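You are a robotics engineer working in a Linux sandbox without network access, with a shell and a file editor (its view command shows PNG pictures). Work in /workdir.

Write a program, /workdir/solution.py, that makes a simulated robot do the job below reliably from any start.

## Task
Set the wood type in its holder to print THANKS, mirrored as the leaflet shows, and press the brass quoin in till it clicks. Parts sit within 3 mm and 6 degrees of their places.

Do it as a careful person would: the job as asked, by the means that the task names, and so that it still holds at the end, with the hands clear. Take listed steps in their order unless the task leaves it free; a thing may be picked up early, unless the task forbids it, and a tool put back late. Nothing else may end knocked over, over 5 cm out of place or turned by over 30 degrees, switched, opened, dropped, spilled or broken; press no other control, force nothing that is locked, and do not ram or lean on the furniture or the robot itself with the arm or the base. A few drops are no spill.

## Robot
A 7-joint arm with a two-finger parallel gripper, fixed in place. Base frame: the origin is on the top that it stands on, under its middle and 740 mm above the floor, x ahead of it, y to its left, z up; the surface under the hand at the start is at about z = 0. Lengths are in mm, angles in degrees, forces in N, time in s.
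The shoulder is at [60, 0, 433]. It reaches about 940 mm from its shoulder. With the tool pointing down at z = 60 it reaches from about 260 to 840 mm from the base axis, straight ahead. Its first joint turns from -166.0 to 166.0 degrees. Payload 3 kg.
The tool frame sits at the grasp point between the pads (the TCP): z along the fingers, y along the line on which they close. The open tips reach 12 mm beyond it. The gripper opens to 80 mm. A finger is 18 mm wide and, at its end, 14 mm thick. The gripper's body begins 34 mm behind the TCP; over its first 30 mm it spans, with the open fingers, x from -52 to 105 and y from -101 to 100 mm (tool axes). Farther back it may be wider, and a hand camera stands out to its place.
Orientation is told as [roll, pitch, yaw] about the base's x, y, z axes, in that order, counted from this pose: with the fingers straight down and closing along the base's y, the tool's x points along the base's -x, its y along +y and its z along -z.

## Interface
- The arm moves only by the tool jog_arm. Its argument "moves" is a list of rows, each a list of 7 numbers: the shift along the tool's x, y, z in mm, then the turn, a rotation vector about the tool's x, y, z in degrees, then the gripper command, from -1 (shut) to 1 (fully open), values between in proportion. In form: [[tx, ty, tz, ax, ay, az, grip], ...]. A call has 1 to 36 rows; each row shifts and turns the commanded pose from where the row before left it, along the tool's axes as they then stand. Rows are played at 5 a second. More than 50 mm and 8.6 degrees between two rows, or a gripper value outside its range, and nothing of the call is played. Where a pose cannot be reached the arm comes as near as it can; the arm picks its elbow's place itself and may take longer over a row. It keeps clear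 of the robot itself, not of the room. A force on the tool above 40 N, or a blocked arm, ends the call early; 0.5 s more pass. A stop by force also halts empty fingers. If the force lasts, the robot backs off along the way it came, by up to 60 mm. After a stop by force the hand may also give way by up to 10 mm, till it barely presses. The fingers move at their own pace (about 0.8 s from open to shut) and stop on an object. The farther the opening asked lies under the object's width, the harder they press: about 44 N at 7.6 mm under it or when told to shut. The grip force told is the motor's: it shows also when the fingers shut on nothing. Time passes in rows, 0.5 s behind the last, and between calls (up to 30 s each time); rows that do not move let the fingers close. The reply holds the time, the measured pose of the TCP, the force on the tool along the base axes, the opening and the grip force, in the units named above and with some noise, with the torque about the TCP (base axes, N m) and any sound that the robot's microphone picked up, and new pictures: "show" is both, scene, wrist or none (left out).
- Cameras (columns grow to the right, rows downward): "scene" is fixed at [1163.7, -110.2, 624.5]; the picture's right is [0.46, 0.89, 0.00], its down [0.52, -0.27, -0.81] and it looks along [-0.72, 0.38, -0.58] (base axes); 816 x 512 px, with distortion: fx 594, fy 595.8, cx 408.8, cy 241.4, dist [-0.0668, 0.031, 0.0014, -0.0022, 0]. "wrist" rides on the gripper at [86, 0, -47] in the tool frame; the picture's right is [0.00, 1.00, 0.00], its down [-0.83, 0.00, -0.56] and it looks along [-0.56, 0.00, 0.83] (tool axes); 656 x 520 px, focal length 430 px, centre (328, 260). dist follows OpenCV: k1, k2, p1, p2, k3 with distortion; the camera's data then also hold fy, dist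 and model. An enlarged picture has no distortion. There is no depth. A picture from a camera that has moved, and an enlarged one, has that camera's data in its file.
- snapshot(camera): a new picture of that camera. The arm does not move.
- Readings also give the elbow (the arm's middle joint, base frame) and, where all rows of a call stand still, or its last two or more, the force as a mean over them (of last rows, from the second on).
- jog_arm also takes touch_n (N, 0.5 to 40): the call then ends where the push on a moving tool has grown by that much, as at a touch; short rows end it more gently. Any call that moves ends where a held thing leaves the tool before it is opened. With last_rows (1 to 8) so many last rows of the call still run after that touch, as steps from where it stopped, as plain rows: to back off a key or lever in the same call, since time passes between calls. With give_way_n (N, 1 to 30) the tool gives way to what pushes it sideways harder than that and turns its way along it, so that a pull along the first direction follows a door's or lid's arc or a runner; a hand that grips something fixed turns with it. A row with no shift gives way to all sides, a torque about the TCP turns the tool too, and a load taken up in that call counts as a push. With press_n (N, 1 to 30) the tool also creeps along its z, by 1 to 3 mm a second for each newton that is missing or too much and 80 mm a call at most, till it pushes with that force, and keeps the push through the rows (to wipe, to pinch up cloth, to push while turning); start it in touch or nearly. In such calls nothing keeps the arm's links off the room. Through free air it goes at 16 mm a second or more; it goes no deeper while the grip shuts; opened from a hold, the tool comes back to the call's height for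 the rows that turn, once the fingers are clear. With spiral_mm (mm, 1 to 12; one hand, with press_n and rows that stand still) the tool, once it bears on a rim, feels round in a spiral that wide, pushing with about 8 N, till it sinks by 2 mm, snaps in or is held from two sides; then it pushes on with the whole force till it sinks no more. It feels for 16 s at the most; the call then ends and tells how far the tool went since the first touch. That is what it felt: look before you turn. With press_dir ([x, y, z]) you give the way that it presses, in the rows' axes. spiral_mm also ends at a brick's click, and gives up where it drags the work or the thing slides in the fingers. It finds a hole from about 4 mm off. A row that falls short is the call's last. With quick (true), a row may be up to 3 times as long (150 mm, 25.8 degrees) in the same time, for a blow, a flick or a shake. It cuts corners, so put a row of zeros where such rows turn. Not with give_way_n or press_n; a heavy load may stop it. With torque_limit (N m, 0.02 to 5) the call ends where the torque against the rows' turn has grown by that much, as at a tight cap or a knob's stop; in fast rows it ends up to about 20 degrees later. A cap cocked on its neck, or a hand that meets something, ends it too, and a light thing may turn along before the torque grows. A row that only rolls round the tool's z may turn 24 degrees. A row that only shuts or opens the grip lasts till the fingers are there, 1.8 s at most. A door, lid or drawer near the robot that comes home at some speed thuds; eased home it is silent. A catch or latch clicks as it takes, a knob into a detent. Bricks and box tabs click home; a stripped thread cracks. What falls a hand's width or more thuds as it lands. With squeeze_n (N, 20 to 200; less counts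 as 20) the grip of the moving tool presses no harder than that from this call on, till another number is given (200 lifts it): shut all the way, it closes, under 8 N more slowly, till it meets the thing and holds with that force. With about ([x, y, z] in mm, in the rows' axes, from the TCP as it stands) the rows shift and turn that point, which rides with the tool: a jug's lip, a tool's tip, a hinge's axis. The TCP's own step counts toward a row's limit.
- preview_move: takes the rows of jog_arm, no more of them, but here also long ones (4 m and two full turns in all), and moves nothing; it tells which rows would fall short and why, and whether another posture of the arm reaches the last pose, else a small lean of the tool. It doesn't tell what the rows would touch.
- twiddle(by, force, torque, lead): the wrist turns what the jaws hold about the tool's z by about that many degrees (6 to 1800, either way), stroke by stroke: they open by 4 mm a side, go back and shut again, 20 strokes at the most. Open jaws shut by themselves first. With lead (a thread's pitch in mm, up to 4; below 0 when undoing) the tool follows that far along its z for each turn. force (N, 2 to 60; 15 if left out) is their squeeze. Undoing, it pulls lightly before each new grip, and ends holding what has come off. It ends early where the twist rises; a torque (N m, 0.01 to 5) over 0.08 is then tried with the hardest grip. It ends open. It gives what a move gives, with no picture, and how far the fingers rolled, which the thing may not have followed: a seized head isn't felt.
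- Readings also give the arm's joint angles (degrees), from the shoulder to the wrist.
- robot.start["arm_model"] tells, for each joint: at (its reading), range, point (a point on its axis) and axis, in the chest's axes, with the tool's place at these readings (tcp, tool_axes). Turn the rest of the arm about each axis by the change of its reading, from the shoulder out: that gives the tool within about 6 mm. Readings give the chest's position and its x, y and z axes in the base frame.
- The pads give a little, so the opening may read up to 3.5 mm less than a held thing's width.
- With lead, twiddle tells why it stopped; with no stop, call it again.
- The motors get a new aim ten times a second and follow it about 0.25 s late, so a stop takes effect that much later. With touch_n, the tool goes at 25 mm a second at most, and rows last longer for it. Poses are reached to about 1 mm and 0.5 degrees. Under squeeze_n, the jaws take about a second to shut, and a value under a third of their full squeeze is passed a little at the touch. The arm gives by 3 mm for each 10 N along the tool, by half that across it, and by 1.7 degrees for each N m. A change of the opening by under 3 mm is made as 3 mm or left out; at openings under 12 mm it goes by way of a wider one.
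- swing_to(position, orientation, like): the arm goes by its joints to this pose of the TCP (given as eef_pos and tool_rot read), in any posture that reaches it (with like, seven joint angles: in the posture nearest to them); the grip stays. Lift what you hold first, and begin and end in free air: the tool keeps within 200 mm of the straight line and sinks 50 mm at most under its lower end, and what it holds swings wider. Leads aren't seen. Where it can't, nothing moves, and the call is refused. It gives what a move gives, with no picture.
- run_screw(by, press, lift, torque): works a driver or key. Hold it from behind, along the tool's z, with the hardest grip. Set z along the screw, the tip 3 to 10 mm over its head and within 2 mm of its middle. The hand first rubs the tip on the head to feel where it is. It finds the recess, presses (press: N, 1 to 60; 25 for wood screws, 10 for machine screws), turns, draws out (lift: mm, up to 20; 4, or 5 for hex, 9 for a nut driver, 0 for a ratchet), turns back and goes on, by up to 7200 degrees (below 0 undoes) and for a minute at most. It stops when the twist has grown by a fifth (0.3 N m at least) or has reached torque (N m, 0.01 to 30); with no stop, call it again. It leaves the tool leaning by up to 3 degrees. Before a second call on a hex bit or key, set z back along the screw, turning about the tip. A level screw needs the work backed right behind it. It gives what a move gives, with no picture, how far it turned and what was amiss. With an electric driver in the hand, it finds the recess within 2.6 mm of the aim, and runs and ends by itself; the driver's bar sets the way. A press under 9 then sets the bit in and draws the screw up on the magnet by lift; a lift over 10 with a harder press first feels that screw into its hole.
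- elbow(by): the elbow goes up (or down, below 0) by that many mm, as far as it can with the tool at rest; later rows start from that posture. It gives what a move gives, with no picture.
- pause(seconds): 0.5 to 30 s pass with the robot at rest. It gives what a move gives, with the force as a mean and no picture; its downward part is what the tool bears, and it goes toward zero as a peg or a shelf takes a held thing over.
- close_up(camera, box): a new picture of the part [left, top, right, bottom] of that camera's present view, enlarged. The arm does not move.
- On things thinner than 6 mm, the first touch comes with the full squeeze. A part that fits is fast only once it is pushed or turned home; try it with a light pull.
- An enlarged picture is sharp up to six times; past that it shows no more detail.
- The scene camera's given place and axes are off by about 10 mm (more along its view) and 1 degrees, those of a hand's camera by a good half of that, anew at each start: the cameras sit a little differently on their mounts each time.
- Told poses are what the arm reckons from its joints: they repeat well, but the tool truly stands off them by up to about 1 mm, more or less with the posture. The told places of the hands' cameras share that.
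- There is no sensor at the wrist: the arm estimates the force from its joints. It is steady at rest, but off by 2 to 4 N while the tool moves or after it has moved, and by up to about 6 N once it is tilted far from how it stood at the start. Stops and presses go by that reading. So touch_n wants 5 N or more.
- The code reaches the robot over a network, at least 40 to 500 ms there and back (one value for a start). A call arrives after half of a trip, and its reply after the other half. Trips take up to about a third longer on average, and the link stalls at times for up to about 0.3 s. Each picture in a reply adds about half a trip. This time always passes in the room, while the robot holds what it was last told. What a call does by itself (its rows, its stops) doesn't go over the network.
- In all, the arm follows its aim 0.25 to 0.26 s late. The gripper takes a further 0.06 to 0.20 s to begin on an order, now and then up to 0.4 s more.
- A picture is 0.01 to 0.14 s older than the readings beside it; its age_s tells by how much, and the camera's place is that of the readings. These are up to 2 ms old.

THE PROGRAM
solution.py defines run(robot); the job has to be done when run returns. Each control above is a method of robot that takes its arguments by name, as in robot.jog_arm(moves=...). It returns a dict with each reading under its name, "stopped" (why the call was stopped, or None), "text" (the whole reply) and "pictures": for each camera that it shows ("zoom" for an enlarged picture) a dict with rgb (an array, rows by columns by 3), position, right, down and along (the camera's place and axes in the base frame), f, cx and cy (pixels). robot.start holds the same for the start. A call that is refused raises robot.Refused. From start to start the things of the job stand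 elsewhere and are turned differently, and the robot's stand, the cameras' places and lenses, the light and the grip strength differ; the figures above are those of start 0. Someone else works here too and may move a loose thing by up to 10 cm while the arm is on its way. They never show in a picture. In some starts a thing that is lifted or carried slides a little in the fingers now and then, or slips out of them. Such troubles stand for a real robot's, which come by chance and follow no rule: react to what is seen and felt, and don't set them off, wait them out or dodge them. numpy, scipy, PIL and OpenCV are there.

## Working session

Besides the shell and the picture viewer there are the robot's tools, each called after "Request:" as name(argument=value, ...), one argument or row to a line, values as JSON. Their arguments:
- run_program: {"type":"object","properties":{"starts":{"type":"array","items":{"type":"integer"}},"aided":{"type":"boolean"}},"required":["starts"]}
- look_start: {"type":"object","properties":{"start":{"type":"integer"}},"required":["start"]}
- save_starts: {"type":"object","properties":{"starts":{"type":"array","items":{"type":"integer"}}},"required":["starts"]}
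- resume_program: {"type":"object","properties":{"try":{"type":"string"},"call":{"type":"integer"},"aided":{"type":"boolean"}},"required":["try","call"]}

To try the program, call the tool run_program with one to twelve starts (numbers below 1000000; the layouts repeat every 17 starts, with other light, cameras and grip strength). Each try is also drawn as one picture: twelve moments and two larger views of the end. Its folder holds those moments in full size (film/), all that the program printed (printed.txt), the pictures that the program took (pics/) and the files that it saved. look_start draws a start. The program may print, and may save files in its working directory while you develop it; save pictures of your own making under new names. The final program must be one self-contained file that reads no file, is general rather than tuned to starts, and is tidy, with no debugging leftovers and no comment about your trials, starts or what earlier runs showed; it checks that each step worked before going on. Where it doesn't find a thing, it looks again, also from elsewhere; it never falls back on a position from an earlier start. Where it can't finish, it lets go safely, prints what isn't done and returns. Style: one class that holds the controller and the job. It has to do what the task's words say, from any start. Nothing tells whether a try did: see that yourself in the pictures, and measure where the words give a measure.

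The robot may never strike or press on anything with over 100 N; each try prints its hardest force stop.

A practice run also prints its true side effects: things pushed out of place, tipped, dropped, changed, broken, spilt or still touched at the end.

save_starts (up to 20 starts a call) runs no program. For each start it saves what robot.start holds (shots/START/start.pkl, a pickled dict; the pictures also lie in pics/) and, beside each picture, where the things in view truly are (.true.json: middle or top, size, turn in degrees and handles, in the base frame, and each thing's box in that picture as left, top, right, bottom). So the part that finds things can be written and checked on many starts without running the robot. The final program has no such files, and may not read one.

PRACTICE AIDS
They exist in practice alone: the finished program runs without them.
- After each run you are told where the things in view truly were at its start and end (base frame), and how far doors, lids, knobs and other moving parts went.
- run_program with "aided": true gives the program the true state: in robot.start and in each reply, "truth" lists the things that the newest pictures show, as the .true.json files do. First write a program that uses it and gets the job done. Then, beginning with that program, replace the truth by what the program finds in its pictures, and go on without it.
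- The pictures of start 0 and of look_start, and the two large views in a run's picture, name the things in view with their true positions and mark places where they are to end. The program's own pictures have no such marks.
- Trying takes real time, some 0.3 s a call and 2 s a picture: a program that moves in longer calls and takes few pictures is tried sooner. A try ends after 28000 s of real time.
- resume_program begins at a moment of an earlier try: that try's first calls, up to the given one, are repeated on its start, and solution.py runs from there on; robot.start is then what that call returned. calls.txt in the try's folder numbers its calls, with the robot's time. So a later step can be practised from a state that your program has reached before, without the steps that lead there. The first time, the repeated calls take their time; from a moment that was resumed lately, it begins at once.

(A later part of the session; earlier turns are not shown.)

```bash
cd /workdir && cat src/g_job.py
```

```text
# ---------------------------------------------------------------- the controller and the job
class TypeSetter:
    """A step that does not work out raises RuntimeError; run then looks again and goes on."""

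    def __init__(self, robot):
        self.robot = robot
        self.reply = self.hand = None
        self.clicked = self.surveyed = False
        self.read(robot.start)
        self.shoulder = np.add(robot.start["chest position"], robot.start["arm_model"]["point"][0])
        self.opening = 80.0
        self.mount = np.eye(4)
        self.patterns = {"letter": letter_pattern(), QUOIN: quoin_pattern(), "tray": tray_pattern(),
                         "holder": holder_pattern(), "leaflet": leaflet_pattern(),
                         "wood": lump_pattern((0, 0.2, 0)), "brass": lump_pattern((0, 0, 0.4))}
        self.holder = self.leaflet = None
        self.trays = []
        self.loose = {}     # the poses of the parts that lie about
        self.row = {}       # the places of the parts that are set
        self.held = None    # the part in the fingers: name, span, pose in the hand, tries left
        self.current = None     # the part that is being seen to
        self.trail = {}     # where each part was last known to be
        self.bare = []      # spots on the table where a part can be put down
        self.shunned = collections.Counter()    # added cost of the sides where a grasp has failed

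    # ------------------------------------------------------------ what is within reach
    def stance(self, pose):
        """x, y, z, yaw, pitch and roll, with the yaw unwound to lie within the wrist's range."""
        roll, pitch, yaw = Rotation.from_matrix(pose[:3, :3]).as_euler("xyz", degrees=True)
        x, y = (pose[:3, 3] - self.shoulder)[:2]
        middle = np.degrees(np.arctan2(y, x)) + np.mean(WRIST_TURN)
        return np.r_[pose[:3, 3], middle + wrap(yaw - middle), pitch, roll]

    def in_reach(self, hand, slack):
        x, y, z = (self.shoulder - apply(hand, (0, 0, FLANGE))) @ hand[:3, :3]
        stretch = np.hypot(np.hypot(x, y) - WRIST_OFFSET, z)
        middle = np.mean(WRIST_TURN)
        turn = middle + wrap(-np.degrees(np.arctan2(-y, -x)) - middle)
        return (STRETCH[0] - slack < stretch < STRETCH[1] + slack
                and WRIST_TURN[0] - slack < turn < WRIST_TURN[1] + slack)

    def tall_things(self):
        """The robot's stand and the leaflet as (pose, box, margin to keep)."""
        things = [(np.eye(4), PLATE, 3), (np.eye(4), FOOT, 8)]
        if self.leaflet is not None:
            things.append((self.leaflet @ frame(roll=LEAFLET_LEAN), LEAFLET_BOX, 12))
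        return things

    def obstacles(self, skip=None, slack=0.0):
        things = self.tall_things()
        if self.holder is not None:
            things.append((self.holder, HOLDER_BOX, 0.5))
            things += [(self.place(name), part_box(name), 1.0) for name in self.row if name != skip]
        things += [(pose, part_box(name), 2.5) for name, pose in self.loose.items() if name != skip]
        things += [(tray, box, 0.0) for tray in self.trays for box in RIM_BOXES]
        return [solid(pose, box, max(margin - slack, 0)) for pose, box, margin in things]

    def fits(self, hands, opening, skip=None, slack=0.0, ground=TRAY_RIM + 3):
        """Whether the hand can be at all these poses; slack eases the margins a little."""
        if not all(self.in_reach(hand, slack) for hand in hands):
            return False
        body = [solid(np.eye(4), box, 3.0) for box in HAND_BOXES]
        fingers = [solid(np.eye(4), box) for box in finger_boxes(opening)]
        hands = np.array(hands)
        solids = np.array(body + fingers)[None] @ hands[:, None, :3, :3].swapaxes(2, 3)
        solids[:, :, 0] += hands[:, None, :3, 3]
        heights = solids[:, :len(body), :, 2]
        return ((heights[..., 0] - abs(heights[..., 1:]).sum(axis=2)).min() > ground - slack
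                and not collide(solids.reshape(-1, 4, 3), self.obstacles(skip, slack)))

    def routes(self, start, goal):
        """Clear paths between two poses in free air, shortest and lowest first."""
        a, b = self.stance(start), self.stance(goal)
        low = max(a[2], b[2])
        detours = [np.r_[centre[:2] + apply(frame(yaw=yaw), (out, 0, 0))[:2], z]
                   for centre in (a, (a + b) / 2, b) for z in {low, max(low, 170), max(low, 400)}
                   for out, yaw in [(0, 0), *itertools.product((70, 160), range(0, 360, 45))]]
        detours.sort(key=lambda via: norm(via - a[:3]) + norm(via - b[:3]) + via[2])
        for stops in [[a, b]] + [[a, np.r_[via, a[3:]], np.r_[via, b[3:]], b] for via in detours]:
            if self.fits([frame(*stop) for stop in stops[1:]], self.opening, slack=4):
                path = blend(stops, 30 if self.held else 45)
                if self.fits(path[1:], self.opening, slack=4):
                    yield path

    def rows(self, path):
        tools = [pose @ TO_TOOL for pose in path]
        return [[*map(float, between(a, b)), float(self.opening / 40 - 1)]
                for a, b in zip(tools, tools[1:])]

    def previewed(self, *legs):
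        """Whether the robot itself finds that it can follow these paths one after the other."""
        most = 32 // sum(len(leg) > 1 for leg in legs)
        path = [leg[i] for leg in legs
                for i in np.unique(np.linspace(0, len(leg) - 1, most).round().astype(int))]
        try:
            reply = self.listen(self.robot.preview_move(moves=self.rows(path)))
        except self.robot.Refused:
            return False
        if "would fall short" in reply: dbg("  preview:", reply["text"][:170]) #DBG
        return "would fall short" not in reply

    def reachable(self, *poses):
        """Whether the arm can come down from above on each of these poses in turn."""
        legs, start = [], self.hand
        for pose in poses:
            legs += [next(self.routes(start, lifted(pose, HOVER)), None), [pose]]
            start = lifted(pose, HOVER)
        return all(legs) and self.previewed(*legs)

    # ------------------------------------------------------------ moving
    def listen(self, reply):
        for sound in re.findall("snap|click|pop", str(reply.get("heard"))):
            self.clicked = sound != "pop"
        return reply

    def read(self, reply):
        roll, pitch, yaw = reply["tool_rot"]
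        self.reply, self.hand = self.listen(reply), frame(*reply["eef_pos"], yaw, pitch, roll)
        trace(self, reply) #DBG

    def play(self, path, **options):
        """Follow a path; tells whether it has ended early, which only a move by feel may."""
        rows = self.rows([*path, path[-1]])
        for first in range(0, len(rows), 36):
            self.read(self.robot.jog_arm(moves=rows[first:first + 36], **options))
            self.check_hold()
            if self.reply["stopped"]:
                if not options:
                    raise RuntimeError(f"the arm was stopped ({self.reply['stopped']})")
                return True
        return False

    def move(self, goal, step=20.0, **options):
        """Go straight to a pose nearby."""
        a, b = self.stance(self.hand), self.stance(goal)
        b[3] = a[3] + wrap(b[3] - a[3])
        return self.play(blend([a, b], step), **options)

    def travel(self, goal):
        """Go round the things to a pose in free air."""
        path = next(filter(self.previewed, itertools.islice(self.routes(self.hand, goal), 6)), None)
        if path is None:
            raise RuntimeError("there is no clear way for the arm")
        self.play(path)
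        if norm(between(self.hand, goal)[:3]) > 2.0:
            self.move(goal)

    def set_fingers(self, opening):
        self.opening = opening
        self.play([self.hand] * 4)

    def check_hold(self):
        if self.held and self.reply["grip_width"] < self.held.span - 5:
            name, self.held = self.held.name, None
            self.trail[name] = self.hand[:3, 3] * (1, 1, 0)
            if name == QUOIN and norm((self.place(name) - self.hand)[:2, 3]) < 15:
                self.row[name] = PLACES[name]   # pressing it will tell whether it has fallen in
            raise RuntimeError(f"the {name} is not in the fingers any more")

    # ------------------------------------------------------------ seeing
    def look(self):
        """A view from the hand camera at rest, with the fingers and the stand masked out."""
        self.read(self.robot.pause(seconds=0.5))
        self.check_hold()
        picture = self.listen(self.robot.snapshot(camera="wrist"))["pictures"]["wrist"]
        view = make_view(picture, self.mount)
        self.hand = view.told @ inv(CAMERA)
        keep(self, view) #DBG
        boxes = [(self.hand, box) for box in finger_boxes(self.reply["grip_width"])]
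        margin = 60 if np.array_equal(self.mount, np.eye(4)) else 6
        return covered(view, boxes + [(np.eye(4), PLATE)], margin)

    def look_at(self, point, distance, pitch=25, turn=0):
        """View a point from a clear pose; turn is the hand's yaw from its present one."""
        x, y = (point - self.shoulder)[:2]
        outward = np.degrees(np.arctan2(y, x))
        wanted = heading(self.hand) + turn
        options = sorted(
            itertools.product((1, 1.3, 0.75, 1.8), {pitch, 34, 20, 5, -8, -20},
                              (wanted, *(outward + np.arange(-90, 200, 30)))),
            key=lambda o: 80 * abs(o[0] - 1) + abs(o[1] - pitch) + abs(wrap(o[2] - wanted)) / 4)
        tries = 0
        for scale, lean, yaw in options:
            camera = frame(*point, yaw, lean) @ CAMERA
            camera[:3, 3] = point - scale * distance * camera[:3, 2]
            hand = camera @ inv(CAMERA)
            sight = solid(camera, [(-15, -15, 0), (15, 15, scale * distance - 60)])
            if (hand[2, 3] > 75 and self.fits([hand], self.opening)
                    and not collide([sight], [solid(*thing) for thing in self.tall_things()])):
                path = next(self.routes(self.hand, hand), None)
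                if path and self.previewed(path):
                    self.play(path)
                    return self.look()
                tries += 1
                if tries > 12:
                    break
        raise RuntimeError("there is no clear place to look from")

    def outward(self, point):
        """The turn of the hand after which it faces away from the robot above a point."""
        x, y = (point - self.shoulder)[:2]
        return np.degrees(np.arctan2(y, x)) - heading(self.hand)

    def without_known(self, view):
        return covered(view, [(pose, box) for pose, box, _ in self.tall_things()])

    def spot_leaflet(self, view, centre, radius):
        hits = search(view, self.patterns["leaflet"], centre, radius, 0.0, 0.65)
        if hits:
            self.leaflet = hits[0].pose
            dbg("leaflet", hits[0].score, self.leaflet @ frame(0, 95)) #DBG

    def spot_holder(self, view, centre, radius):
        hits = search(self.without_known(view), self.patterns["holder"], centre, radius, 0.0, 0.55)
        if hits:
            self.holder = hits[0].pose
            dbg("  holder", hits[0].score, self.holder) #DBG
        return bool(hits)

    def spot_trays(self, view, centre, radius):
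        for hit in search(self.without_known(view), self.patterns["tray"], centre, radius,
                          TRAY_FLOOR, 0.65):
            dbg("  tray", hit.score, hit.pose) #DBG
            self.trays = [tray for tray in self.trays if norm((tray - hit.pose)[:2, 3]) > 150]
            self.trays.append(lifted(hit.pose, -TRAY_FLOOR))

    def spot_parts(self, view, centre, radius):
        """Note the loose parts that the view shows face up within radius of centre."""
        view = covered(self.without_known(view),
                       [(self.place(name), part_box(name)) for name in self.row], 0)
        hits = (search(view, self.patterns["letter"], centre, radius, TRAY_FLOOR, 0.55)
                + search(covered(view, [(self.holder, BRASS_END)]), self.patterns[QUOIN],
                         centre, radius, TRAY_FLOOR, 0.55))
        found = {}
        for hit in hits:
            if hit.name not in self.row and hit.score + 1 > found.get(hit.name, (0,))[0]:
                fit = fit_part([view], hit.name, hit.pose, 5, 4)
                dbg("  part", hit.name, hit.score, fit.support, fit.pose, tilt(fit.pose)) #DBG
                if hit.score + fit.support > found.get(hit.name, (1.25,))[0]:
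                    found[hit.name] = hit.score + fit.support, fit.pose
        self.loose.update({name: pose for name, (_, pose) in found.items()})

    def survey(self):
        """Find the things from above, and calibrate the hand camera on the holder."""
        self.move(frame(*self.hand[:2, 3], 400, heading(self.hand)), 45)
        self.holder = None
        view = make_view(self.robot.snapshot(camera="scene")["pictures"]["scene"])
        centre = (500, 0)
        for azimuth in (30, -30, 0, 70, -70, None):
            self.spot_leaflet(view, centre, 750)
            self.spot_holder(view, centre, 650)
            if azimuth is None or self.holder is not None and self.leaflet is not None:
                break
            centre = self.shoulder * (1, 1, 0) + apply(frame(yaw=azimuth), (520, 0, 0))
            view = self.look_at(centre, 600, 20, self.outward(centre))
        if self.holder is None:
            raise RuntimeError("the holder is nowhere to be seen")
        centre = self.holder[:3, 3]
        view = self.look_at(centre, 560, 25, self.outward(centre))
        if not self.spot_holder(view, centre, 150):
            raise RuntimeError("the holder is not where it was")
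        self.calibrate(view)
        view = self.look_at(centre, 560, 25, self.outward(centre))
        if self.leaflet is not None:
            self.spot_leaflet(view, self.leaflet[:3, 3], 120)
        self.bare = bare_spots(self.without_known(view), centre, 210, ROOM)
        self.spot_parts(view, centre, 450)
        self.surveyed = True
        points = [pose[:3, 3] for pose in self.loose.values()]
        while points:
            middle = np.mean([point for point in points if norm(point - points[0]) < 170], axis=0)
            view = self.look_at(middle, 330, 30)
            self.spot_parts(view, middle, 190)
            self.spot_trays(view, middle, 80)
            points = [point for point in points[1:] if norm(point - middle) > 130]

    def calibrate(self, view):
        """Find how the camera sits on the hand, from views of the holder from several sides."""
        shape, fits = holder_shape({}), []
        centre = apply(self.holder, (0, 0, FLOOR))
        for stop in (None, (230, 34, 0), (260, 10, -80), (240, 0, 0), (260, 10, 90)):
            if stop:
                view = self.look_at(centre, *stop[:2], self.outward(centre) + stop[2])
            # A wide search can settle on the rails' neighbouring edges; narrow ones check it.
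            options = [fit_edges([view], shape, self.holder, part * np.array((14, 14, 12, 0, 0, 2)),
< truncated lines 286-425 >
...has to be put down and taken afresh.
        """
        part = self.loose[name]
        base, size = resting(name, part)
        top_face = part[:3, abs(part[2, :3]).argmax()]
        options = []
        for grasp in make_grasps(size):
            if len(options) > 60 and grasp.cost > min(option[0] for option in options) + 30:
                break
            if self.shunned[grasp.side] < 60 and self.can_take(name, base, grasp, slack):
                pick = base @ grasp.pose
                slope = max(abs(top_face @ pick[:3, 1]) - 0.1, 0)   # along the line of closing
                cost = grasp.cost + self.shunned[grasp.side] + 300 * slope
                if grasp.square and tilt(part) < 6:
                    options += [(cost + abs(self.stance(put) - self.stance(pick))[3] / 100, grasp,
                                 [pick, put]) for put in self.puts(name, inv(grasp.pose))]
                rolling = 4 * landings(name, inv(pick) @ part)[0].cost if tilt(part) > 45 else 0
                options.append((cost + 60 + rolling, grasp, [pick]))
        return [option[1:] for option in sorted(options, key=lambda option: option[0])]

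    def plan(self, name):
        """The best grasp for a loose part that the arm can reach, or None."""
        for slack in (0, 3):
            for grasp, poses in self.picks(name, slack)[:40]:
                if self.reachable(*poses):
                    dbg("plan", name, slack, grasp.cost, len(poses), self.stance(grasp.pose)[:5], "pick", self.stance(poses[0])[:4], "put", self.stance(poses[-1])[:4]) #DBG
                    return grasp
        return None

    def drags(self, name, part):
        """First and last poses of the shut hand for drawing a part into the open, best first."""
        base, size = resting(name, part)
        obstacles, options = self.obstacles(slack=3), []
        for way, angle in itertools.product((30, 50), range(0, 360, 30)):
            shift = frame(*apply(frame(yaw=angle), (way, 0, 0)))
            track = [solid(pose @ part, part_box(name), -2)
                     for pose in np.linspace(np.eye(4), shift, 6)[1:]]
            if not collide(track, obstacles):
                room = sum(self.can_take(name, shift @ base, grasp)
                           for grasp in make_grasps(size)[:80])
                if room:
                    options.append((room, shift))
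        tops = [base @ frame(0, 0, size[2] + 12, yaw, pitch)
                for pitch in (0, 20, -15) for yaw in range(0, 360, 30)]
        for _, shift in sorted(options, key=lambda option: -option[0])[:4]:
            for top in tops:
                if self.fits([top, lifted(top, HOVER), shift @ top], 0.0):
                    yield top, shift @ top

    def stopovers(self):
        """Bare spots and poses for letting go of the held part, easiest to go on from first."""
        name, obstacles = self.held.name, self.obstacles()
        onward = list(itertools.islice(
            (grasp for grasp in make_grasps(resting(name, np.eye(4))[1])
             if grasp.square and self.puts(name, inv(grasp.pose))), 12))
        spots = [spot for spot in self.bare
                 if not collide([solid(frame(*spot), [(-40, -40, 0), (40, 40, 20)])], obstacles)]
        options = []
        for landing, spot, yaw in itertools.product(landings(name, self.held.pose)[:3:2], spots,
                                                    range(0, 360, 30)):
            put = frame(*spot, yaw) @ landing.pose
            if self.fits([put, lifted(put, HOVER)], self.held.span + 16, ground=2):
                base = frame(*spot, heading(resting(name, put @ self.held.pose)[0]))
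                then = next((g.cost for g in onward if self.can_take(name, base, g)), 200)
                way = abs(self.stance(put) - self.stance(self.hand))
                options.append((landing.cost + then + norm(way[:2]) / 20 + way[3] / 20,
                                spot, put, landing.fall))
        return [option[1:] for option in sorted(options, key=lambda option: option[0])]

    # ------------------------------------------------------------ the job
    def drag(self, name):
        """Draw a part that the fingers cannot get round into the open, by pressing on its top."""
        part = self.loose.pop(name)
        self.trail[name] = part[:3, 3] * (1, 1, 0)
        self.shunned.clear()
        self.opening = 0.0
        for top, end in itertools.islice(self.drags(name, part), 40):
            if self.reachable(top, end):
                dbg("drag", name, self.stance(top), self.stance(end)) #DBG
                self.travel(lifted(top, HOVER))
                self.move(lifted(top, 15))
                if self.move(lifted(top, -8), 3, touch_n=6):
                    self.move(end @ inv(top) @ self.hand, 4, press_n=9)
                return self.move(lifted(self.hand, HOVER))
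        raise RuntimeError(f"the fingers cannot get at the {name}")

    def take(self, name, grasp):
        """Pick up a loose part, after a last look at it from just above."""
        self.opening = grasp.opening
        self.travel(lifted(resting(name, self.loose[name])[0] @ grasp.pose, HOVER))
        guess = self.loose.pop(name)
        self.trail[name] = guess[:3, 3] * (1, 1, 0)
        self.shunned[grasp.side] += 20
        view = self.look()
        fit = fit_part([view], name, guess, 7, 8)
        dbg("  hover fit", fit.support, fit.count, between(guess, fit.pose), fit.pose, tilt(fit.pose)) #DBG
        show(view, part_shape(name), fit.pose) #DBG
        base = resting(name, fit.pose)[0]
        if fit.support < 0.5 or upward(fit.pose) != upward(guess):
            raise RuntimeError(f"the {name} is not where it was")
        if not self.can_take(name, base, grasp, 4.0):
            self.loose[name] = fit.pose
            raise RuntimeError(f"there is no room for the fingers at the {name}")
        pick = base @ grasp.pose
        self.move(lifted(pick, 20))
        if self.move(pick, 6, touch_n=8) and self.hand[2, 3] > pick[2, 3] + 2.5:
            self.shunned.update({grasp.side: 60, (grasp.side + 180) % 360: 60})
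            self.bare = [spot for spot in self.bare if norm(spot[:2] - pick[:2, 3]) > 45]
            raise RuntimeError(f"the fingers met something beside the {name}")
        dbg("  at pick", between(pick, self.hand)) #DBG
        if norm(between(pick, self.hand)[:3]) > 4:
            self.shunned[grasp.side] += 30
            raise RuntimeError(f"the arm falls short of the {name}")
        self.set_fingers(grasp.span - 9)
        flat = tilt(fit.pose) < 6
        square = grasp.square and flat and self.reply["grip_width"] < grasp.span + 1.5
        self.held = SimpleNamespace(name=name, span=grasp.span, tries=2 if square else 0,
                                    pose=inv(grasp.pose) if flat else inv(self.hand) @ fit.pose)
        self.check_hold()
        self.shunned.clear()
        self.move(lifted(self.hand, HOVER))

    def let_go(self):
        held, self.held = self.held, None
        self.trail[held.name] = (self.hand @ held.pose)[:3, 3] * (1, 1, 0)
        self.set_fingers(min(max(held.span, self.reply["grip_width"]) + 10, 80.0))
        self.move(lifted(self.hand, 20), 10)
        self.move(lifted(self.hand, HOVER - 10))

    def set_down(self):
        """Put the held part on the table, to take it afresh."""
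        for spot, put, fall in self.stopovers()[:40]:
            if self.reachable(put):
                dbg("set down", self.held.name, self.stance(put), fall) #DBG
                self.travel(lifted(put, HOVER))
                self.move(lifted(put, 18))
                touched = self.move(lifted(put, -2 if fall else -10), 3, touch_n=6)
                if self.hand[2, 3] < put[2, 3] + 13 and (touched or fall):
                    return self.let_go()
                self.bare = [other for other in self.bare if other is not spot]
                raise RuntimeError("the table is not bare where it seemed to be")
        raise RuntimeError(f"there is no spot to put the {self.held.name} down")

    def insert(self, put):
        """Line the held part up with the channel, lower it in and slide it up to the row."""
        name = self.held.name
        yaw = heading(inv(self.holder) @ put @ self.held.pose)
        turned = frame(yaw=180 * (abs(yaw) > 90))
        gap = 3.5 + max([0, *(PLACES[other] - at for other, at in self.row.items())])
        if name == QUOIN or any(PLACES[other] < PLACES[name] for other in self.row):
            gap = 0.0

        def aim(gap, height):
            return self.place(name) @ frame(-gap, 0, height) @ turned @ inv(self.held.pose)

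        def offset():
            return between(self.place(name), self.hand @ self.held.pose @ turned)

        self.travel(aim(gap, HOVER + 5))
        view = self.fit_held(self.look())
        if not self.fit_holder(view, (2, 2, 0, 0, 0, 0.6), (0.7, 2, 0.5, 0.1, 0.1, 0.7)):
            raise RuntimeError("the holder is not where it was")
        # A part that has slid up is let go a little above the floor, with the tips on the rails.
        rest = next((z for z in (0, 2, 4) if self.fits([aim(0, z)], LENGTH + 10, name, 4)), None)
        if rest is None:
            self.held.tries = 0
            raise RuntimeError(f"the {name} has slid too far in the fingers")
        self.move(aim(gap, 28))
        for _ in range(4):
            self.move(aim(max(gap, 1.0), 13), 5, touch_n=8)
            dbg("  off", offset()) #DBG
            if (abs(offset()[[1, 5]]) < (0.5, 0.4)).all():
                break
        depth = 5.0 if name == QUOIN else min(3.0 + rest, 6.0)
        self.move(aim(gap, -3), 3, touch_n=7)
        dbg("  depth", rest, offset()) #DBG
        # A part that bears on a rail is pressed down, and then felt into the channel.
        down = [*map(float, -(self.hand @ TO_TOOL)[2, :3])]
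        for feel in ({}, {"spiral_mm": 2}):
            if offset()[2] > depth:
                self.play([self.hand] * 6, press_n=11, press_dir=down, **feel)
                dbg("  depth", rest, offset(), "spiral" if feel else "press") #DBG
        if offset()[2] > depth:
            raise RuntimeError(f"the {name} has not gone into the channel")
        for _ in range(2):
            if gap and offset()[0] < -0.8:
                self.move(aim(-3, offset()[2] + 0.5), 1, touch_n=6)
                dbg("  slid", offset()) #DBG
        self.row[name] = PLACES[name]
        self.let_go()

    def deliver(self):
        """Set the held part in its place, or put it down if that cannot be done as it is held."""
        puts = self.puts(self.held.name, self.held.pose, 2.0) if self.held.tries > 0 else []
        self.held.tries -= 1
        for put in sorted(puts, key=lambda put: abs(self.stance(put) - self.stance(self.hand))[3]):
            if self.reachable(put):
                return self.insert(put)
        self.set_down()

    def press_quoin(self):
        """Press on the quoin with shut fingers, clear of the last letter, until it clicks."""
        tops = [frame(-3.5, 0, QUOIN_LAYERS[-1][0] + 12, yaw) for yaw in (0, 180)]
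        tops.sort(key=lambda top: abs(wrap(heading(inv(self.hand) @ self.holder @ top))))
        self.opening = 0.0
        top = next((top for top in tops if self.fits([self.place(QUOIN) @ top], 0, QUOIN)
                    and self.reachable(self.place(QUOIN) @ top)), None)
        if top is None:
            raise RuntimeError("the fingers cannot get at the quoin")
        self.travel(lifted(self.place(QUOIN) @ top, HOVER))
        if not self.fit_holder(self.look(), (2, 2, 0, 0, 0, 0.6), (2, 2, 0.5, 0.1, 0.1, 0.7)):
            raise RuntimeError("the holder is not where it was")
        top = self.place(QUOIN) @ top
        self.move(lifted(top, 25))
        if not self.move(lifted(top, -5), 3, touch_n=6) or self.hand[2, 3] > top[2, 3] + 7:
            del self.row[QUOIN]
            raise RuntimeError("the quoin is not in its place")
        dbg("  top", between(top, self.hand)) #DBG
        for force in (20, 26, 32):
            self.move(lifted(self.hand, -14), 1, touch_n=force)
            dbg("  pressed", force, between(top, self.hand)) #DBG
            if self.clicked:
                break
        self.move(lifted(self.hand, HOVER), 10)
        if not self.clicked:
            del self.row[QUOIN]
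            raise RuntimeError("the quoin has not clicked")

    def undone(self):
        return [name for name in PLACES if name not in self.row]

    def step(self):
        """Check the holder and do the next thing; tells whether all is done."""
        if not self.surveyed:
            self.survey()
        if self.held:
            self.deliver()
        self.inspect()
        if self.clicked:
            if self.undone():
                raise RuntimeError("the line is locked, but not every letter can be made out")
            return True
        if not self.undone():
            self.press_quoin()
            return False
        # A part that has fallen comes first, as it may lie on others.
        self.current = self.current if self.current in self.undone() else self.undone()[0]
        if self.current not in self.loose:
            self.find_part(self.current)
        grasp = self.plan(self.current)
        if grasp:
            self.take(self.current, grasp)
            self.deliver()
        else:
            self.drag(self.current)
        return False

    def back_off(self):
        """Get the hand up and away from the things."""
        with contextlib.suppress(RuntimeError, self.robot.Refused):
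            if self.hand[2, 3] < 75:
                self.move(frame(z=85 - self.hand[2, 3]) @ self.hand)

    def give_up(self):
        """Put down what is held, get the hand clear and tell what is not done."""
        if self.held:
            with contextlib.suppress(RuntimeError, self.robot.Refused):
                self.set_down()
        if self.held:
            with contextlib.suppress(RuntimeError, self.robot.Refused):
                self.move(lifted(self.hand, 15 - self.hand[2, 3]), 5, touch_n=6)
                self.let_go()
        self.back_off()
        missing = [f"the {name} is not set" for name in self.undone()]
        print("Not done:", ", ".join(missing + ["the quoin has not clicked"] * (not self.clicked)))

    def run(self):
        most_set = idle_steps = 0
        while idle_steps < 14:
            try:
                if self.step():
                    print("THANKS is set and the quoin has clicked.")
                    return
            except (RuntimeError, ValueError, self.robot.Refused) as trouble:
                print(f"Setback: {trouble}.")
                dbg("SETBACK", trouble) #DBG
                self.back_off()
            idle_steps = 0 if len(self.row) > most_set else idle_steps + 1
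            most_set = max(most_set, len(self.row))
        self.give_up()


def run(robot):
    TypeSetter(robot).run()
```

```bash
cd /workdir && grep -n "" runs/035_start5113/log.txt | grep -v "preview:" | grep -v SETBACK | tail -60 | cut -c1-230; cat src/b_const.py
```

```text
19:      . 41.0 [537.8, -228.3, 187.0] [0.4, 10.0, 67.9] F[-0.9, 1.5, -0.2] w79.9 g0.1 q[-19, 22, -6, 131, -17, 29, -77]
20:41s p5 cal 0.91 0.76 [-0.7 -2.0 -2.4 0.1 -0.4 0.4] <547.1 -203.9 0.0 y-176.4>
21:      . 45.7 [517.5, -242.1, 474.1] [0.0, 24.9, -28.1] F[0.0, 0.8, -0.9] w79.9 g0.0 q[-14, 10, -15, 97, 2, 98, -2]
22:      . 46.8 [517.6, -242.0, 473.9] [0.0, 24.9, -28.0] F[0.2, 0.8, -1.2] w79.9 g0.1 q[-14, 10, -15, 97, 2, 98, -2]
23:47s p6 leaflet 0.90 <732.3 -6.0 0.0 y-46.0>
24:47s p6   part H 0.90 0.91 <668.1 -351.2 5.6 y-56.7> 0.03
25:47s p6   part A 0.87 0.94 <350.0 -52.8 6.6 y-58.7> 0.01
26:47s p6   part K 0.86 0.96 <746.1 -311.7 5.1 y-63.9> 0.04
27:47s p6   part Y 0.84 0.99 <789.4 -381.8 4.7 y-56.0> 0.04
28:47s p6   part S 0.81 0.94 <717.4 -433.5 5.8 y-61.8> 0.02
29:47s p6   part T 0.55 0.52 <634.4 -196.2 5.3 y3.7> 0.05
30:47s p6   part quoin 0.94 0.98 <718.5 -377.0 5.1 y121.1> 0.01
31:      . 56.7 [740.3, -348.8, 249.9] [0.1, 30.1, 60.9] F[0.2, 0.5, 0.7] w79.9 g0.0 q[-15, 57, -9, 60, -24, 70, -72]
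32:      . 57.8 [740.3, -348.8, 249.8] [0.1, 30.1, 60.9] F[0.1, 0.6, 0.7] w79.9 g0.0 q[-15, 57, -9, 60, -24, 70, -72]
33:58s p7   part H 0.94 0.98 <668.3 -351.4 5.7 y-57.0> 0.01
34:58s p7   part Y 0.92 0.88 <789.1 -381.6 5.3 y-56.0> 0.06
35:58s p7   part K 0.85 0.94 <746.0 -311.8 5.7 y-64.1> 0.03
36:58s p7   part S 0.79 0.91 <717.6 -433.7 6.2 y-62.4> 0.03
37:58s p7   part T 0.64 0.21 <638.9 -234.3 6.1 y-86.5> 0.00
38:58s p7   part T 0.62 0.13 <598.3 -237.4 5.1 y-82.5> 0.01
39:58s p7   part T 0.60 0.12 <624.0 -235.9 5.4 y-82.5> 0.00
40:58s p7   part quoin 0.94 0.75 <718.7 -377.3 6.6 y121.0> 0.02
41:58s p7   tray 0.97 <729.4 -371.0 6.0 y121.0>
42:      . 66.7 [362.8, -30.7, 250.6] [0.0, 30.0, 60.9] F[0.3, 0.8, 0.1] w79.9 g0.0 q[6, -11, -1, 161, -32, 52, -31]
43:      . 67.9 [362.7, -30.8, 250.5] [0.0, 30.0, 60.9] F[0.5, 0.9, -0.1] w79.9 g0.1 q[6, -11, -1, 161, -32, 52, -31]
44:68s p8   part E 0.94 0.93 <238.3 -42.6 5.8 y-55.7> 0.01
45:68s p8   part T 0.94 0.92 <280.8 -103.2 6.6 y-47.7> 0.06
46:68s p8   part N 0.93 0.95 <307.2 7.2 6.4 y-48.9> 0.08
47:68s p8   part A 0.92 0.91 <349.6 -53.2 6.0 y-58.8> 0.03
48:68s p8   tray 0.98 <294.5 -49.8 6.0 y127.0>
49:      . 72.8 [567.9, -165.2, 155.3] [0.2, 33.9, 60.8] F[-0.1, 0.7, 1.3] w79.9 g0.0 q[-3, 32, -8, 119, -38, 49, -40]
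50:      . 74.0 [567.8, -165.0, 155.2] [0.1, 33.9, 60.8] F[-0.3, 0.7, 1.6] w79.9 g0.0 q[-3, 32, -8, 119, -38, 48, -40]
51:74s p9   holder 0.80 <547.1 -203.9 0.0 y-176.3>
52:74s p9   holder fit 0.95 604 [0.2 0.0 -0.1 0.0 0.0 -0.1]
53:74s p9 plan T 0 12.00 2 [0.0 0.0 23.6 -180.0 -8.0] pick [280.8 -103.2 30.3 132.3] put [470.5 -208.4 35.5 3.6]
54:      . 79.8 [280.3, -104.2, 78.4] [0.0, -7.9, 132.2] F[1.6, 1.1, 0.2] w58.1 g0.1 q[-21, 33, -21, 151, -115, -14, -57]
55:      . 81.0 [280.5, -104.0, 78.3] [0.0, -7.9, 132.1] F[1.6, 1.1, 0.2] w58.1 g0.1 q[-21, 33, -21, 151, -115, -14, -57]
56:81s p10   hover fit 1.00 161 [-0.2 -0.0 -0.1 0.0 -0.1 0.1] <280.7 -103.1 6.6 y-47.6> 0.10
57:      . 82.7 [279.5, -102.7, 49.7] [0.1, -7.9, 132.6] F[-0.4, 1.1, 0.4] w58.1 g0.1 q[-37, 36, -6, 150, -115, -5, -60]
58:      . 84.4 [280.7, -103.2, 30.1] [-0.1, -8.3, 132.3] F[0.4, 1.3, 1.5] w58.1 g0.1 q[-43, 40, -1, 147, -116, -1, -60]
59:84s p10   at pick [-0.1 0.0 -0.1 -0.1 -0.3 -0.1]
60:      . 86.3 [280.8, -103.2, 30.1] [-0.1, -8.2, 132.3] F[0.2, 1.2, 1.5] w41.3 g21.0 q[-44, 40, -1, 147, -116, -1, -60]
61:      . 87.7 [280.9, -102.3, 77.9] [-0.1, -8.2, 132.3] F[1.3, 0.5, -0.1] w41.3 g20.7 q[-18, 33, -23, 152, -109, -15, -62]
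62:      . 92.6 [474.3, -208.4, 88.8] [-0.1, -8.2, 3.9] F[0.4, 0.2, 0.4] w41.3 g20.7 q[-9, 46, -31, 118, -114, -29, 85]
63:      . 93.7 [474.1, -208.6, 88.7] [-0.1, -8.2, 4.0] F[0.4, 0.0, 0.2] w41.3 g20.8 q[-9, 46, -31, 118, -114, -29, 85]
64:94s p11   held fit 0.75 0.75 106 [0.9 -0.2 0.8 -0.0 -0.9 -0.0] [0.9 -0.2 0.8 -0.0 -0.9 -0.0]
65:94s p11   holder fit 0.90 233 [-0.4 -0.2 0.2 0.0 -0.0 0.0]
66:      . 95.5 [473.6, -209.2, 64.0] [0.2, -7.9, 3.2] F[0.4, 0.2, -0.6] w41.3 g20.6 q[-11, 49, -28, 117, -111, -27, 82]
67:      . 97.1 [473.8, -208.5, 48.5] [0.2, -7.8, 3.7] F[0.2, -0.9, 0.5] w41.3 g20.6 q[-13, 51, -26, 116, -110, -26, 80]
68:97s p11   off [-2.8 0.1 12.7 -0.2 -0.2 0.1]
69:      . 98.6 [474.3, -208.2, 42.6] [-0.1, -7.9, 3.9] F[-0.1, -0.7, 0.8] w41.3 g20.5 q[-14, 51, -25, 116, -108, -25, 79]
70:99s p11    ! stopped in row 4: touch  F [-0.1, -0.7, 0.8] w 41.30
71:99s p11   depth 0 [-3.3 -0.0 6.8 0.1 -0.1 0.2]
72:      . 100.5 [474.6, -208.6, 35.7] [-0.1, -8.0, 3.8] F[-2.4, 0.5, 11.3] w41.3 g21.0 q[-15, 52, -24, 116, -108, -24, 77]
73:100s p11   depth 0 [-3.7 0.4 -0.1 0.1 0.0 0.1] press
74:      . 102.8 [469.8, -208.7, 35.6] [-0.2, -8.2, 3.7] F[3.6, -1.7, 6.9] w41.3 g20.8 q[-17, 51, -23, 118, -106, -23, 75]
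75:103s p11   slid [1.1 0.2 -0.2 0.2 0.2 0.0]
76:      . 104.9 [469.6, -208.9, 35.7] [-0.2, -8.2, 3.7] F[0.4, 0.6, 0.1] w52.4 g0.1 q[-17, 51, -23, 118, -106, -23, 75]
77:      . 106.1 [467.7, -207.9, 52.4] [-0.2, -8.2, 3.7] F[-0.3, 1.2, 0.0] w52.4 g0.0 q[-14, 49, -25, 119, -108, -24, 77]
78:      . 107.4 [468.4, -207.6, 90.6] [-0.2, -8.2, 3.7] F[0.2, -0.3, 0.1] w52.4 g0.1 q[-8, 45, -32, 120, -112, -29, 83]
# ---------------------------------------------------------------- the things (mm)
WORD, QUOIN = "THANKS", "quoin"
LENGTH, SHOULDER, TYPE_HIGH, BEVEL, QUOIN_HIGH = 42.0, 20.0, 23.0, 0.6, 21.0
WIDTH = {"T": 25, "H": 27, "A": 30, "N": 28, "K": 26.4, "S": 24.4, "E": 23, "Y": 29.2, QUOIN: 16}
CHANNEL_X, CHANNEL_Y, FLOOR, RAIL_TOP = 89.2, 21.25, 12.0, 21.0
ENTRY_Y = -0.35     # a part enters the channel most easily a little towards the letters' feet
HOLDER_BOX = [(-105.5, -42, 0), (105.5, 42, RAIL_TOP)]
BRASS_END = [(-103, -23, FLOOR), (-72, 23, RAIL_TOP)]
TRAY_FLOOR, TRAY_RIM = 6.0, 15.5
RIM_BOXES = [[(-90, -100, 0), (-82, 100, TRAY_RIM)], [(82, -100, 0), (90, 100, TRAY_RIM)],
             [(-90, -100, 0), (90, -92, TRAY_RIM)], [(-90, 92, 0), (90, 100, TRAY_RIM)]]
# The quoin's layers: height, half width, half length.
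QUOIN_LAYERS = [(0.0, 5.0, 20.0), (6.0, 8.0, 21.0), (15.0, 8.0, 21.0), (20.9, 7.25, 20.2)]
LEAFLET_LEAN, LEAFLET_BOX = 62.5, [(-210, 0, -60), (210, 297, 0)]
# Each part's place along the channel, from the iron end on.
PLACES = {name: CHANNEL_X - sum(WIDTH[other] + 0.2 for other in WORD[:i]) - WIDTH[name] / 2 - 0.2
          for i, name in enumerate([*WORD, QUOIN])}


def twice(half):
    """A polygon that is the same after half a turn."""
    return half + [(-x, -y) for x, y in half]


# The mirrored letter faces seen from above, heads towards +y; a second outline is a hole.
GLYPHS = {
    "T": [[(-11, 19), (-11, 12.8), (-3.1, 12.8), (-3.1, -19), (3.1, -19), (3.1, 12.8),
           (11, 12.8), (11, 19)]],
    "H": [twice([(-12, 19), (-12, -19), (-5.8, -19), (-5.8, -3.1), (5.8, -3.1), (5.8, -19)])],
    "A": [[(3.6, 19), (-3.6, 19), (-13.5, -19), (-7.1, -19), (-5.1, -11.8), (5.1, -11.8),
           (7.1, -19), (13.5, -19)], [(0, 8.2), (3.4, -5.5), (-3.4, -5.5)]],
    "N": [twice([(-12.5, 19), (-12.5, -19), (-5.8, -19), (6.3, 5.3), (6.3, -19)])],
    "K": [[(-11.7, 19), (-1.9, 4.5), (-11.7, -19), (-5, -19), (2.5, -1.6), (5.5, -5.7),
           (5.5, -19), (11.7, -19), (11.7, 19), (5.5, 19), (5.5, 5.2), (-4.1, 19)]],
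    "S": [twice([(-0.4, 19), (-3.6, 18.4), (-6.2, 16.9), (-8.4, 14.8), (-9.8, 12.1), (-4.4, 9.3),
                 (-3.2, 11.3), (-1, 12.6), (1.6, 12.4), (3.9, 10.3), (4.4, 7.5), (3.7, 5.4),
                 (1.8, 3.6), (-3.2, 2.5), (-6.5, 0.9), (-8.8, -1.5), (-9.9, -3.8), (-10.6, -8.5),
                 (-10.1, -11.7), (-8.9, -14.2), (-6.6, -16.7), (-3.3, -18.5)])],
    "E": [[(-10, 19), (-10, 12.8), (3.8, 12.8), (3.8, 3.1), (-7, 3.1), (-7, -3.1), (3.8, -3.1),
           (3.8, -12.8), (-10, -12.8), (-10, -19), (10, -19), (10, 19)]],
    "Y": [[(-13.3, 19), (-3.1, -2.8), (-3.1, -19), (3.1, -19), (3.1, -2.8), (13.3, 19),
           (6.4, 19), (0, 5.3), (-6.4, 19)]],
}
TWO_WAY = ("H", "N", "S", QUOIN)
BODY = frame(z=SHOULDER / 2)    # the middle of a part, its letter left aside

# ---------------------------------------------------------------- the robot (mm, degrees)
ARM_PLAY = np.array([0.4, 0.4, 0.4, 0.08, 0.08, 0.08])
MOUNT_PLAY = np.array([5.0, 5.0, 5.0, 0.7, 0.7, 0.7])
TO_TOOL = np.diag([-1.0, 1.0, -1.0, 1.0])
PLATE = [(-190, -130, 75), (140, 205, 100)]
FOOT = [(-190, -85, 100), (135, 85, 520)]
# The gripper's body, the box on its side, the camera and the wrist, in the hand frame.
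HAND_BOXES = [[(-32, -101, 34), (32, 101, 125)], [(32, -21, 34), (52, 21, 85)],
              [(-112, -22, 36), (-65, 22, 85)], [(-60, -60, 100), (60, 60, 270)]]
FLANGE, WRIST_OFFSET = 207.0, 88.0
STRETCH, WRIST_TURN = (228.0, 714.0), (-112.0, 201.0)
TIP_HEIGHT, HOVER, ROOM = 10.5, 48.0, 68
CAMERA = TO_TOOL @ frame(86, 0, -47.7, 0, -34.2) @ frame(yaw=90)
```

```bash
cd /workdir && sed -n 280,430p src/g_job.py; cat dbg.py; cat mkres.py
```

```text
        centre = apply(self.holder, (0, 0, FLOOR))
        for stop in (None, (230, 34, 0), (260, 10, -80), (240, 0, 0), (260, 10, 90)):
            if stop:
                view = self.look_at(centre, *stop[:2], self.outward(centre) + stop[2])
            # A wide search can settle on the rails' neighbouring edges; narrow ones check it.
            options = [fit_edges([view], shape, self.holder, part * np.array((14, 14, 12, 0, 0, 2)),
                                 (8, 8, 8, 1, 1, 2)) for part in (1, 0.25, 0)]
            fits.append(max(options, key=lambda fit: fit.support))
            if fits[-1].support < 0.45:
                raise RuntimeError("the holder is not where it was")
            mount, holder, strain = solve_mount(fits)
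            dbg("cal", fits[-1].support, strain, between(np.eye(4), mount), holder) #DBG
            if strain > 3.5:
                raise RuntimeError("the views of the holder do not agree")
            self.mount, self.holder = mount, holder

    def spot_tipped(self, name, view, centre, radius):
        """Look for a part that has fallen and may lie on any face."""
        known = [(self.place(other), part_box(other)) for other in self.row]
        known += [(pose, part_box(other)) for other, pose in self.loose.items()]
        rest = covered(self.without_known(view if name == QUOIN else without_brass(view)), known, 1)
        lumps = search(rest, self.patterns["brass" if name == QUOIN else "wood"], centre, radius,
                       3.0, 0.4)
        rough = []
        for lump in lumps[:4]:
            point = apply(lump.pose, (0, 0, 14))
            on_holder = (abs(apply(inv(self.holder), point)) < np.add(HOLDER_BOX[1], 10)).all()
            fits = fit_lump(view, name, point, (17, 31, 45) if on_holder else (17,))
            dbg("  lump", lump.score, lump.name, point, fits[0].support) #DBG
            if lump.score + fits[0].support > 1.0:
                rough.append((lump.score + fits[0].support - 0.5 * on_holder, fits))
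        for _, fits in sorted(rough, key=lambda lump: -lump[0])[:2]:
            middle = (fits[0].pose @ BODY)[:3, 3]
            views = [self.look_at(middle, 190, 5, turn) for turn in (0, 150)]
            self.spot_parts(views[0], middle, 60)
            if name == QUOIN:
                self.loose.pop(name, None)
            fit = fit_tipped(views, name, [fit.pose for fit in fits])
            for view in views[1:]: show(view, part_shape(name, upward(fit.pose)), fit.pose) #DBG
            if fit.support > (0.68 if name == QUOIN else 0.5) and all(
                    norm(((fit.pose - other) @ BODY)[:3, 3]) > 12 for other in self.loose.values()):
                self.loose[name] = fit.pose
            if name in self.loose:
                return

    def find_part(self, name):
        """Look for a part: where it was last, then all round the holder."""
        around = [apply(self.holder @ frame(yaw=yaw), (230, 0, 0)) for yaw in range(0, 360, 60)]
        stops = [(self.trail[name], 280, 170)] if name in self.trail else []
        stops += [(self.holder[:3, 3], 560, 450)] + [(point, 380, 250) for point in around]
        for point, distance, radius in stops:
            with contextlib.suppress(RuntimeError):
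                view = self.look_at(point, distance, 30)
                self.spot_parts(view, point, radius)
                self.spot_trays(view, point, 150)
                # The quoin looks much the same on any face.
                if name in self.trail and (name == QUOIN or name not in self.loose):
                    self.loose.pop(name, None)
                    self.spot_tipped(name, view, point, radius)
            if name in self.loose:
                return
        raise RuntimeError(f"the {name} is nowhere to be seen")

    def fit_holder(self, view, span, sigma, letters=1.0):
        """Measure the holder near where it is thought to be; tells whether it is there."""
        shape = holder_shape(self.row, letters)
        fit = fit_edges([view], shape, self.holder, span, sigma)
        dbg("  holder fit", fit.support, fit.count, between(self.holder, fit.pose)) #DBG
        show(view, shape, fit.pose) #DBG
        if fit.support > 0.5:
            self.holder = frame(*fit.pose[:3, 3], heading(fit.pose))
        return fit.support > 0.5

    def fit_held(self, view):
        """Measure how the part sits in the fingers; gives the view without it."""
        name, guess = self.held.name, self.hand @ self.held.pose
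        fit, slid = (fit_edges([view], part_shape(name), guess, span, (3, 0.7, 3, 0.01, 4, 0.01))
                     for span in (np.zeros(6), (8, 0, 9, 0, 14, 0)))
        dbg("  held fit", fit.support, slid.support, fit.count, between(guess, fit.pose), between(guess, slid.pose)) #DBG
        if slid.support > fit.support + 0.12:
            fit = slid
        show(view, part_shape(name), fit.pose) #DBG
        if fit.support < 0.42:
            self.held.tries = 0
            raise RuntimeError(f"the {name} does not sit right in the fingers")
        change = between(guess, fit.pose)
        has_slid = norm(change[:3]) > 2.2 or abs(change[4]) > 4.0
        self.held.pose = self.held.pose @ nudge(change * (1 if has_slid else (0, 1, 0, 0, 0, 0)))
        return covered(view, [(fit.pose, part_box(name))], 6)

    def view_holder(self, turn):
        """A close view down on the holder, which is measured in it; it may have been moved."""
        for distance in (230, 400, 230, 560, 230):
            centre = apply(self.holder, (0, 0, FLOOR))
            view = self.look_at(centre, distance, 34, turn)
            if (self.spot_holder(view, centre, 0.5 * distance)
                    and self.fit_holder(view, (6, 6, 0, 0, 0, 3), (4, 4, 0.7, 0.1, 0.1, 2), 0.0)
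                    and distance == 230 and norm(self.holder[:2, 3] - centre[:2]) < 20):
                return view
        raise RuntimeError("the holder cannot be made out")

    def inspect(self):
        """Note which letters stand in their places; one that seems amiss gets a second look.

        A letter may stand a little short, since the next one will push it home.
        """
        self.opening = 80.0
        standing = {}
        for turn in (0, 90):
            view = self.view_holder(turn)
            for name in WORD:
                place, face = self.holder @ frame(PLACES[name], 0, FLOOR), make_shape([], {name: 0})
                fit = fit_edges([view], face, place @ frame(-2), (5, 0, 0, 0, 0, 0),
                                (4, 1, 4, 2, 2, 2))
                off = between(place, fit.pose)
                if fit.support > 0.4: dbg("  row", name, fit.support, off) #DBG
                if (fit.support > 0.7 and (-2.2 if name == WORD[-1] else -7) < off[0] < 2.5
                        and (abs(off[1:]) < (1.5, 4.5, 4, 4, 3)).all()):
                    show(view, face, fit.pose) #DBG
                    standing[name] = PLACES[name] + off[0]
                    self.trail[name] = place[:3, 3]
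                    self.loose.pop(name, None)
            if set(self.row) <= {*standing, QUOIN}:
                break
        self.row = {**standing, **{name: at for name, at in self.row.items() if name == QUOIN}}

    # ------------------------------------------------------------ planning
    def place(self, name):
        return self.holder @ frame(self.row.get(name, PLACES[name]), ENTRY_Y, FLOOR)

    def puts(self, name, in_hand, slack=0.0):
        """The poses of the hand that set a part, held in this way, in its place."""
        poses = [self.place(name) @ frame(yaw=yaw) @ inv(in_hand)
                 for yaw in ((0, 180) if name in TWO_WAY else (0,))]
        return [put for put in poses
                if self.fits([put, lifted(put, HOVER + 10)], LENGTH + 10, name, slack)
                and self.fits([put], LENGTH, name, slack)]

    def can_take(self, name, base, grasp, slack=0.0):
        pick = base @ grasp.pose
        return self.fits([pick, lifted(pick, HOVER)], grasp.opening, name, slack)

    def picks(self, name, slack):
        """Grasps for a loose part, best first, with the hand's poses for taking and setting it.

        The second pose is missing where the part has to be put down and taken afresh.
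        """
        part = self.loose[name]
        base, size = resting(name, part)
        top_face = part[:3, abs(part[2, :3]).argmax()]
        options = []
import pickle
_S={'n':0,'t':0,'im':None,'v':True}
def _f(a):
    if isinstance(a,np.ndarray) and a.shape==(4,4): return f"<{a[0,3]:.1f} {a[1,3]:.1f} {a[2,3]:.1f} y{heading(a):.1f}>"
    if isinstance(a,np.ndarray): return '['+' '.join(f'{v:.1f}' for v in a.ravel())+']'
    if isinstance(a,(float,np.floating)): return f'{a:.2f}'
    return str(a)
_log=open('log.txt','w')
def dbg(*a):
    _log.write(f"{_S['t']:.0f}s p{_S['n']} "+' '.join(_f(v) for v in a)+'\n'); _log.flush()
def trace(s,r):
    _S['t']=r['time_s']
    known={'stopped','time_s','eef_pos','tool_rot','wrist_force','wrist_torque','grip_width','grip_force','joint angles','elbow','chest position','chest axes','arm_model','text','pictures','truth','mean force','joints allow a turn about the tool\'s z of'}
    extra={k:v for k,v in r.items() if k not in known and not k.startswith('stop')}
    _log.write(f"      . {r['time_s']} {r['eef_pos']} {r['tool_rot']} F{r['wrist_force']} w{r['grip_width']} g{r['grip_force']} q{[round(v) for v in r['joint angles']]}\n")
    if r['stopped'] or extra: dbg('   !',(r['stopped'] or '').replace('the force on the tool changed by as much as was asked','touch').replace("; the commanded pose now lies on the row's line, as far along as the tool got",''),extra or '','F',r['wrist_force'],'w',r['grip_width'])
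def keep(s,view):
    _S['n']+=1
    _S['im']=cv2.resize(np.clip(view.rgb-12,0,255).astype(np.uint8),None,fx=2,fy=2,interpolation=cv2.INTER_CUBIC)
    pickle.dump(dict(told=view.told,mount=s.mount,holder=s.holder,row=dict(s.row),held=s.held and dict(vars(s.held)),loose=dict(s.loose),width=s.reply['grip_width'],leaflet=s.leaflet,bare=list(s.bare),trail=dict(s.trail),trays=list(s.trays),current=s.current),open(f"v{_S['n']:03d}.pkl",'wb'))
def show(view,shape,pose):
    seen=probe([view],shape,pose,1)
    if seen is not None:
        for u in seen.pixels: cv2.circle(_S['im'],tuple((((u+.5)*2-.5)*16).astype(int)),18,(255,0,0),-1,cv2.LINE_AA,4)
    cv2.imwrite(f"o{_S['n']:03d}.jpg",_S['im'][...,::-1],[1,80])
import sys,pickle,numpy as np
run,n=sys.argv[1],int(sys.argv[2]); st=pickle.load(open(f'runs/{run}/v{n:03d}.pkl','rb'))
def lit(v):
    if isinstance(v,np.ndarray): return f'np.array({v.tolist()})'
    if isinstance(v,dict): return '{'+','.join(f'{k!r}:{lit(x)}' for k,x in v.items())+'}'
    if isinstance(v,list): return '['+','.join(map(lit,v))+']'
    return repr(v.item()) if isinstance(v,np.generic) else repr(v)
code=sys.argv[3] if len(sys.argv)>3 else 's.run()'
if code.endswith('.py'): code=open(code).read()
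open('res.py','w').write(f'''
def run(robot):
    s=TypeSetter(robot); s.mount={lit(st['mount'])}; s.holder={lit(st['holder'])}; s.leaflet={lit(st['leaflet'])}; s.loose={lit(st['loose'])}; s.row={lit(st['row'])}
    s.opening=robot.start['grip_width']; s.surveyed=True; s.bare={lit(st['bare'])}; s.trail={lit(st['trail'])}
    s.trays={lit(st.get('trays',[]))}; s.current={lit(st.get('current'))}
    held={lit(st['held'])}
    if held: s.held=SimpleNamespace(**held); s.opening=held['span']-9
'''+''.join('    '+l+'\n' for l in code.splitlines()))
```

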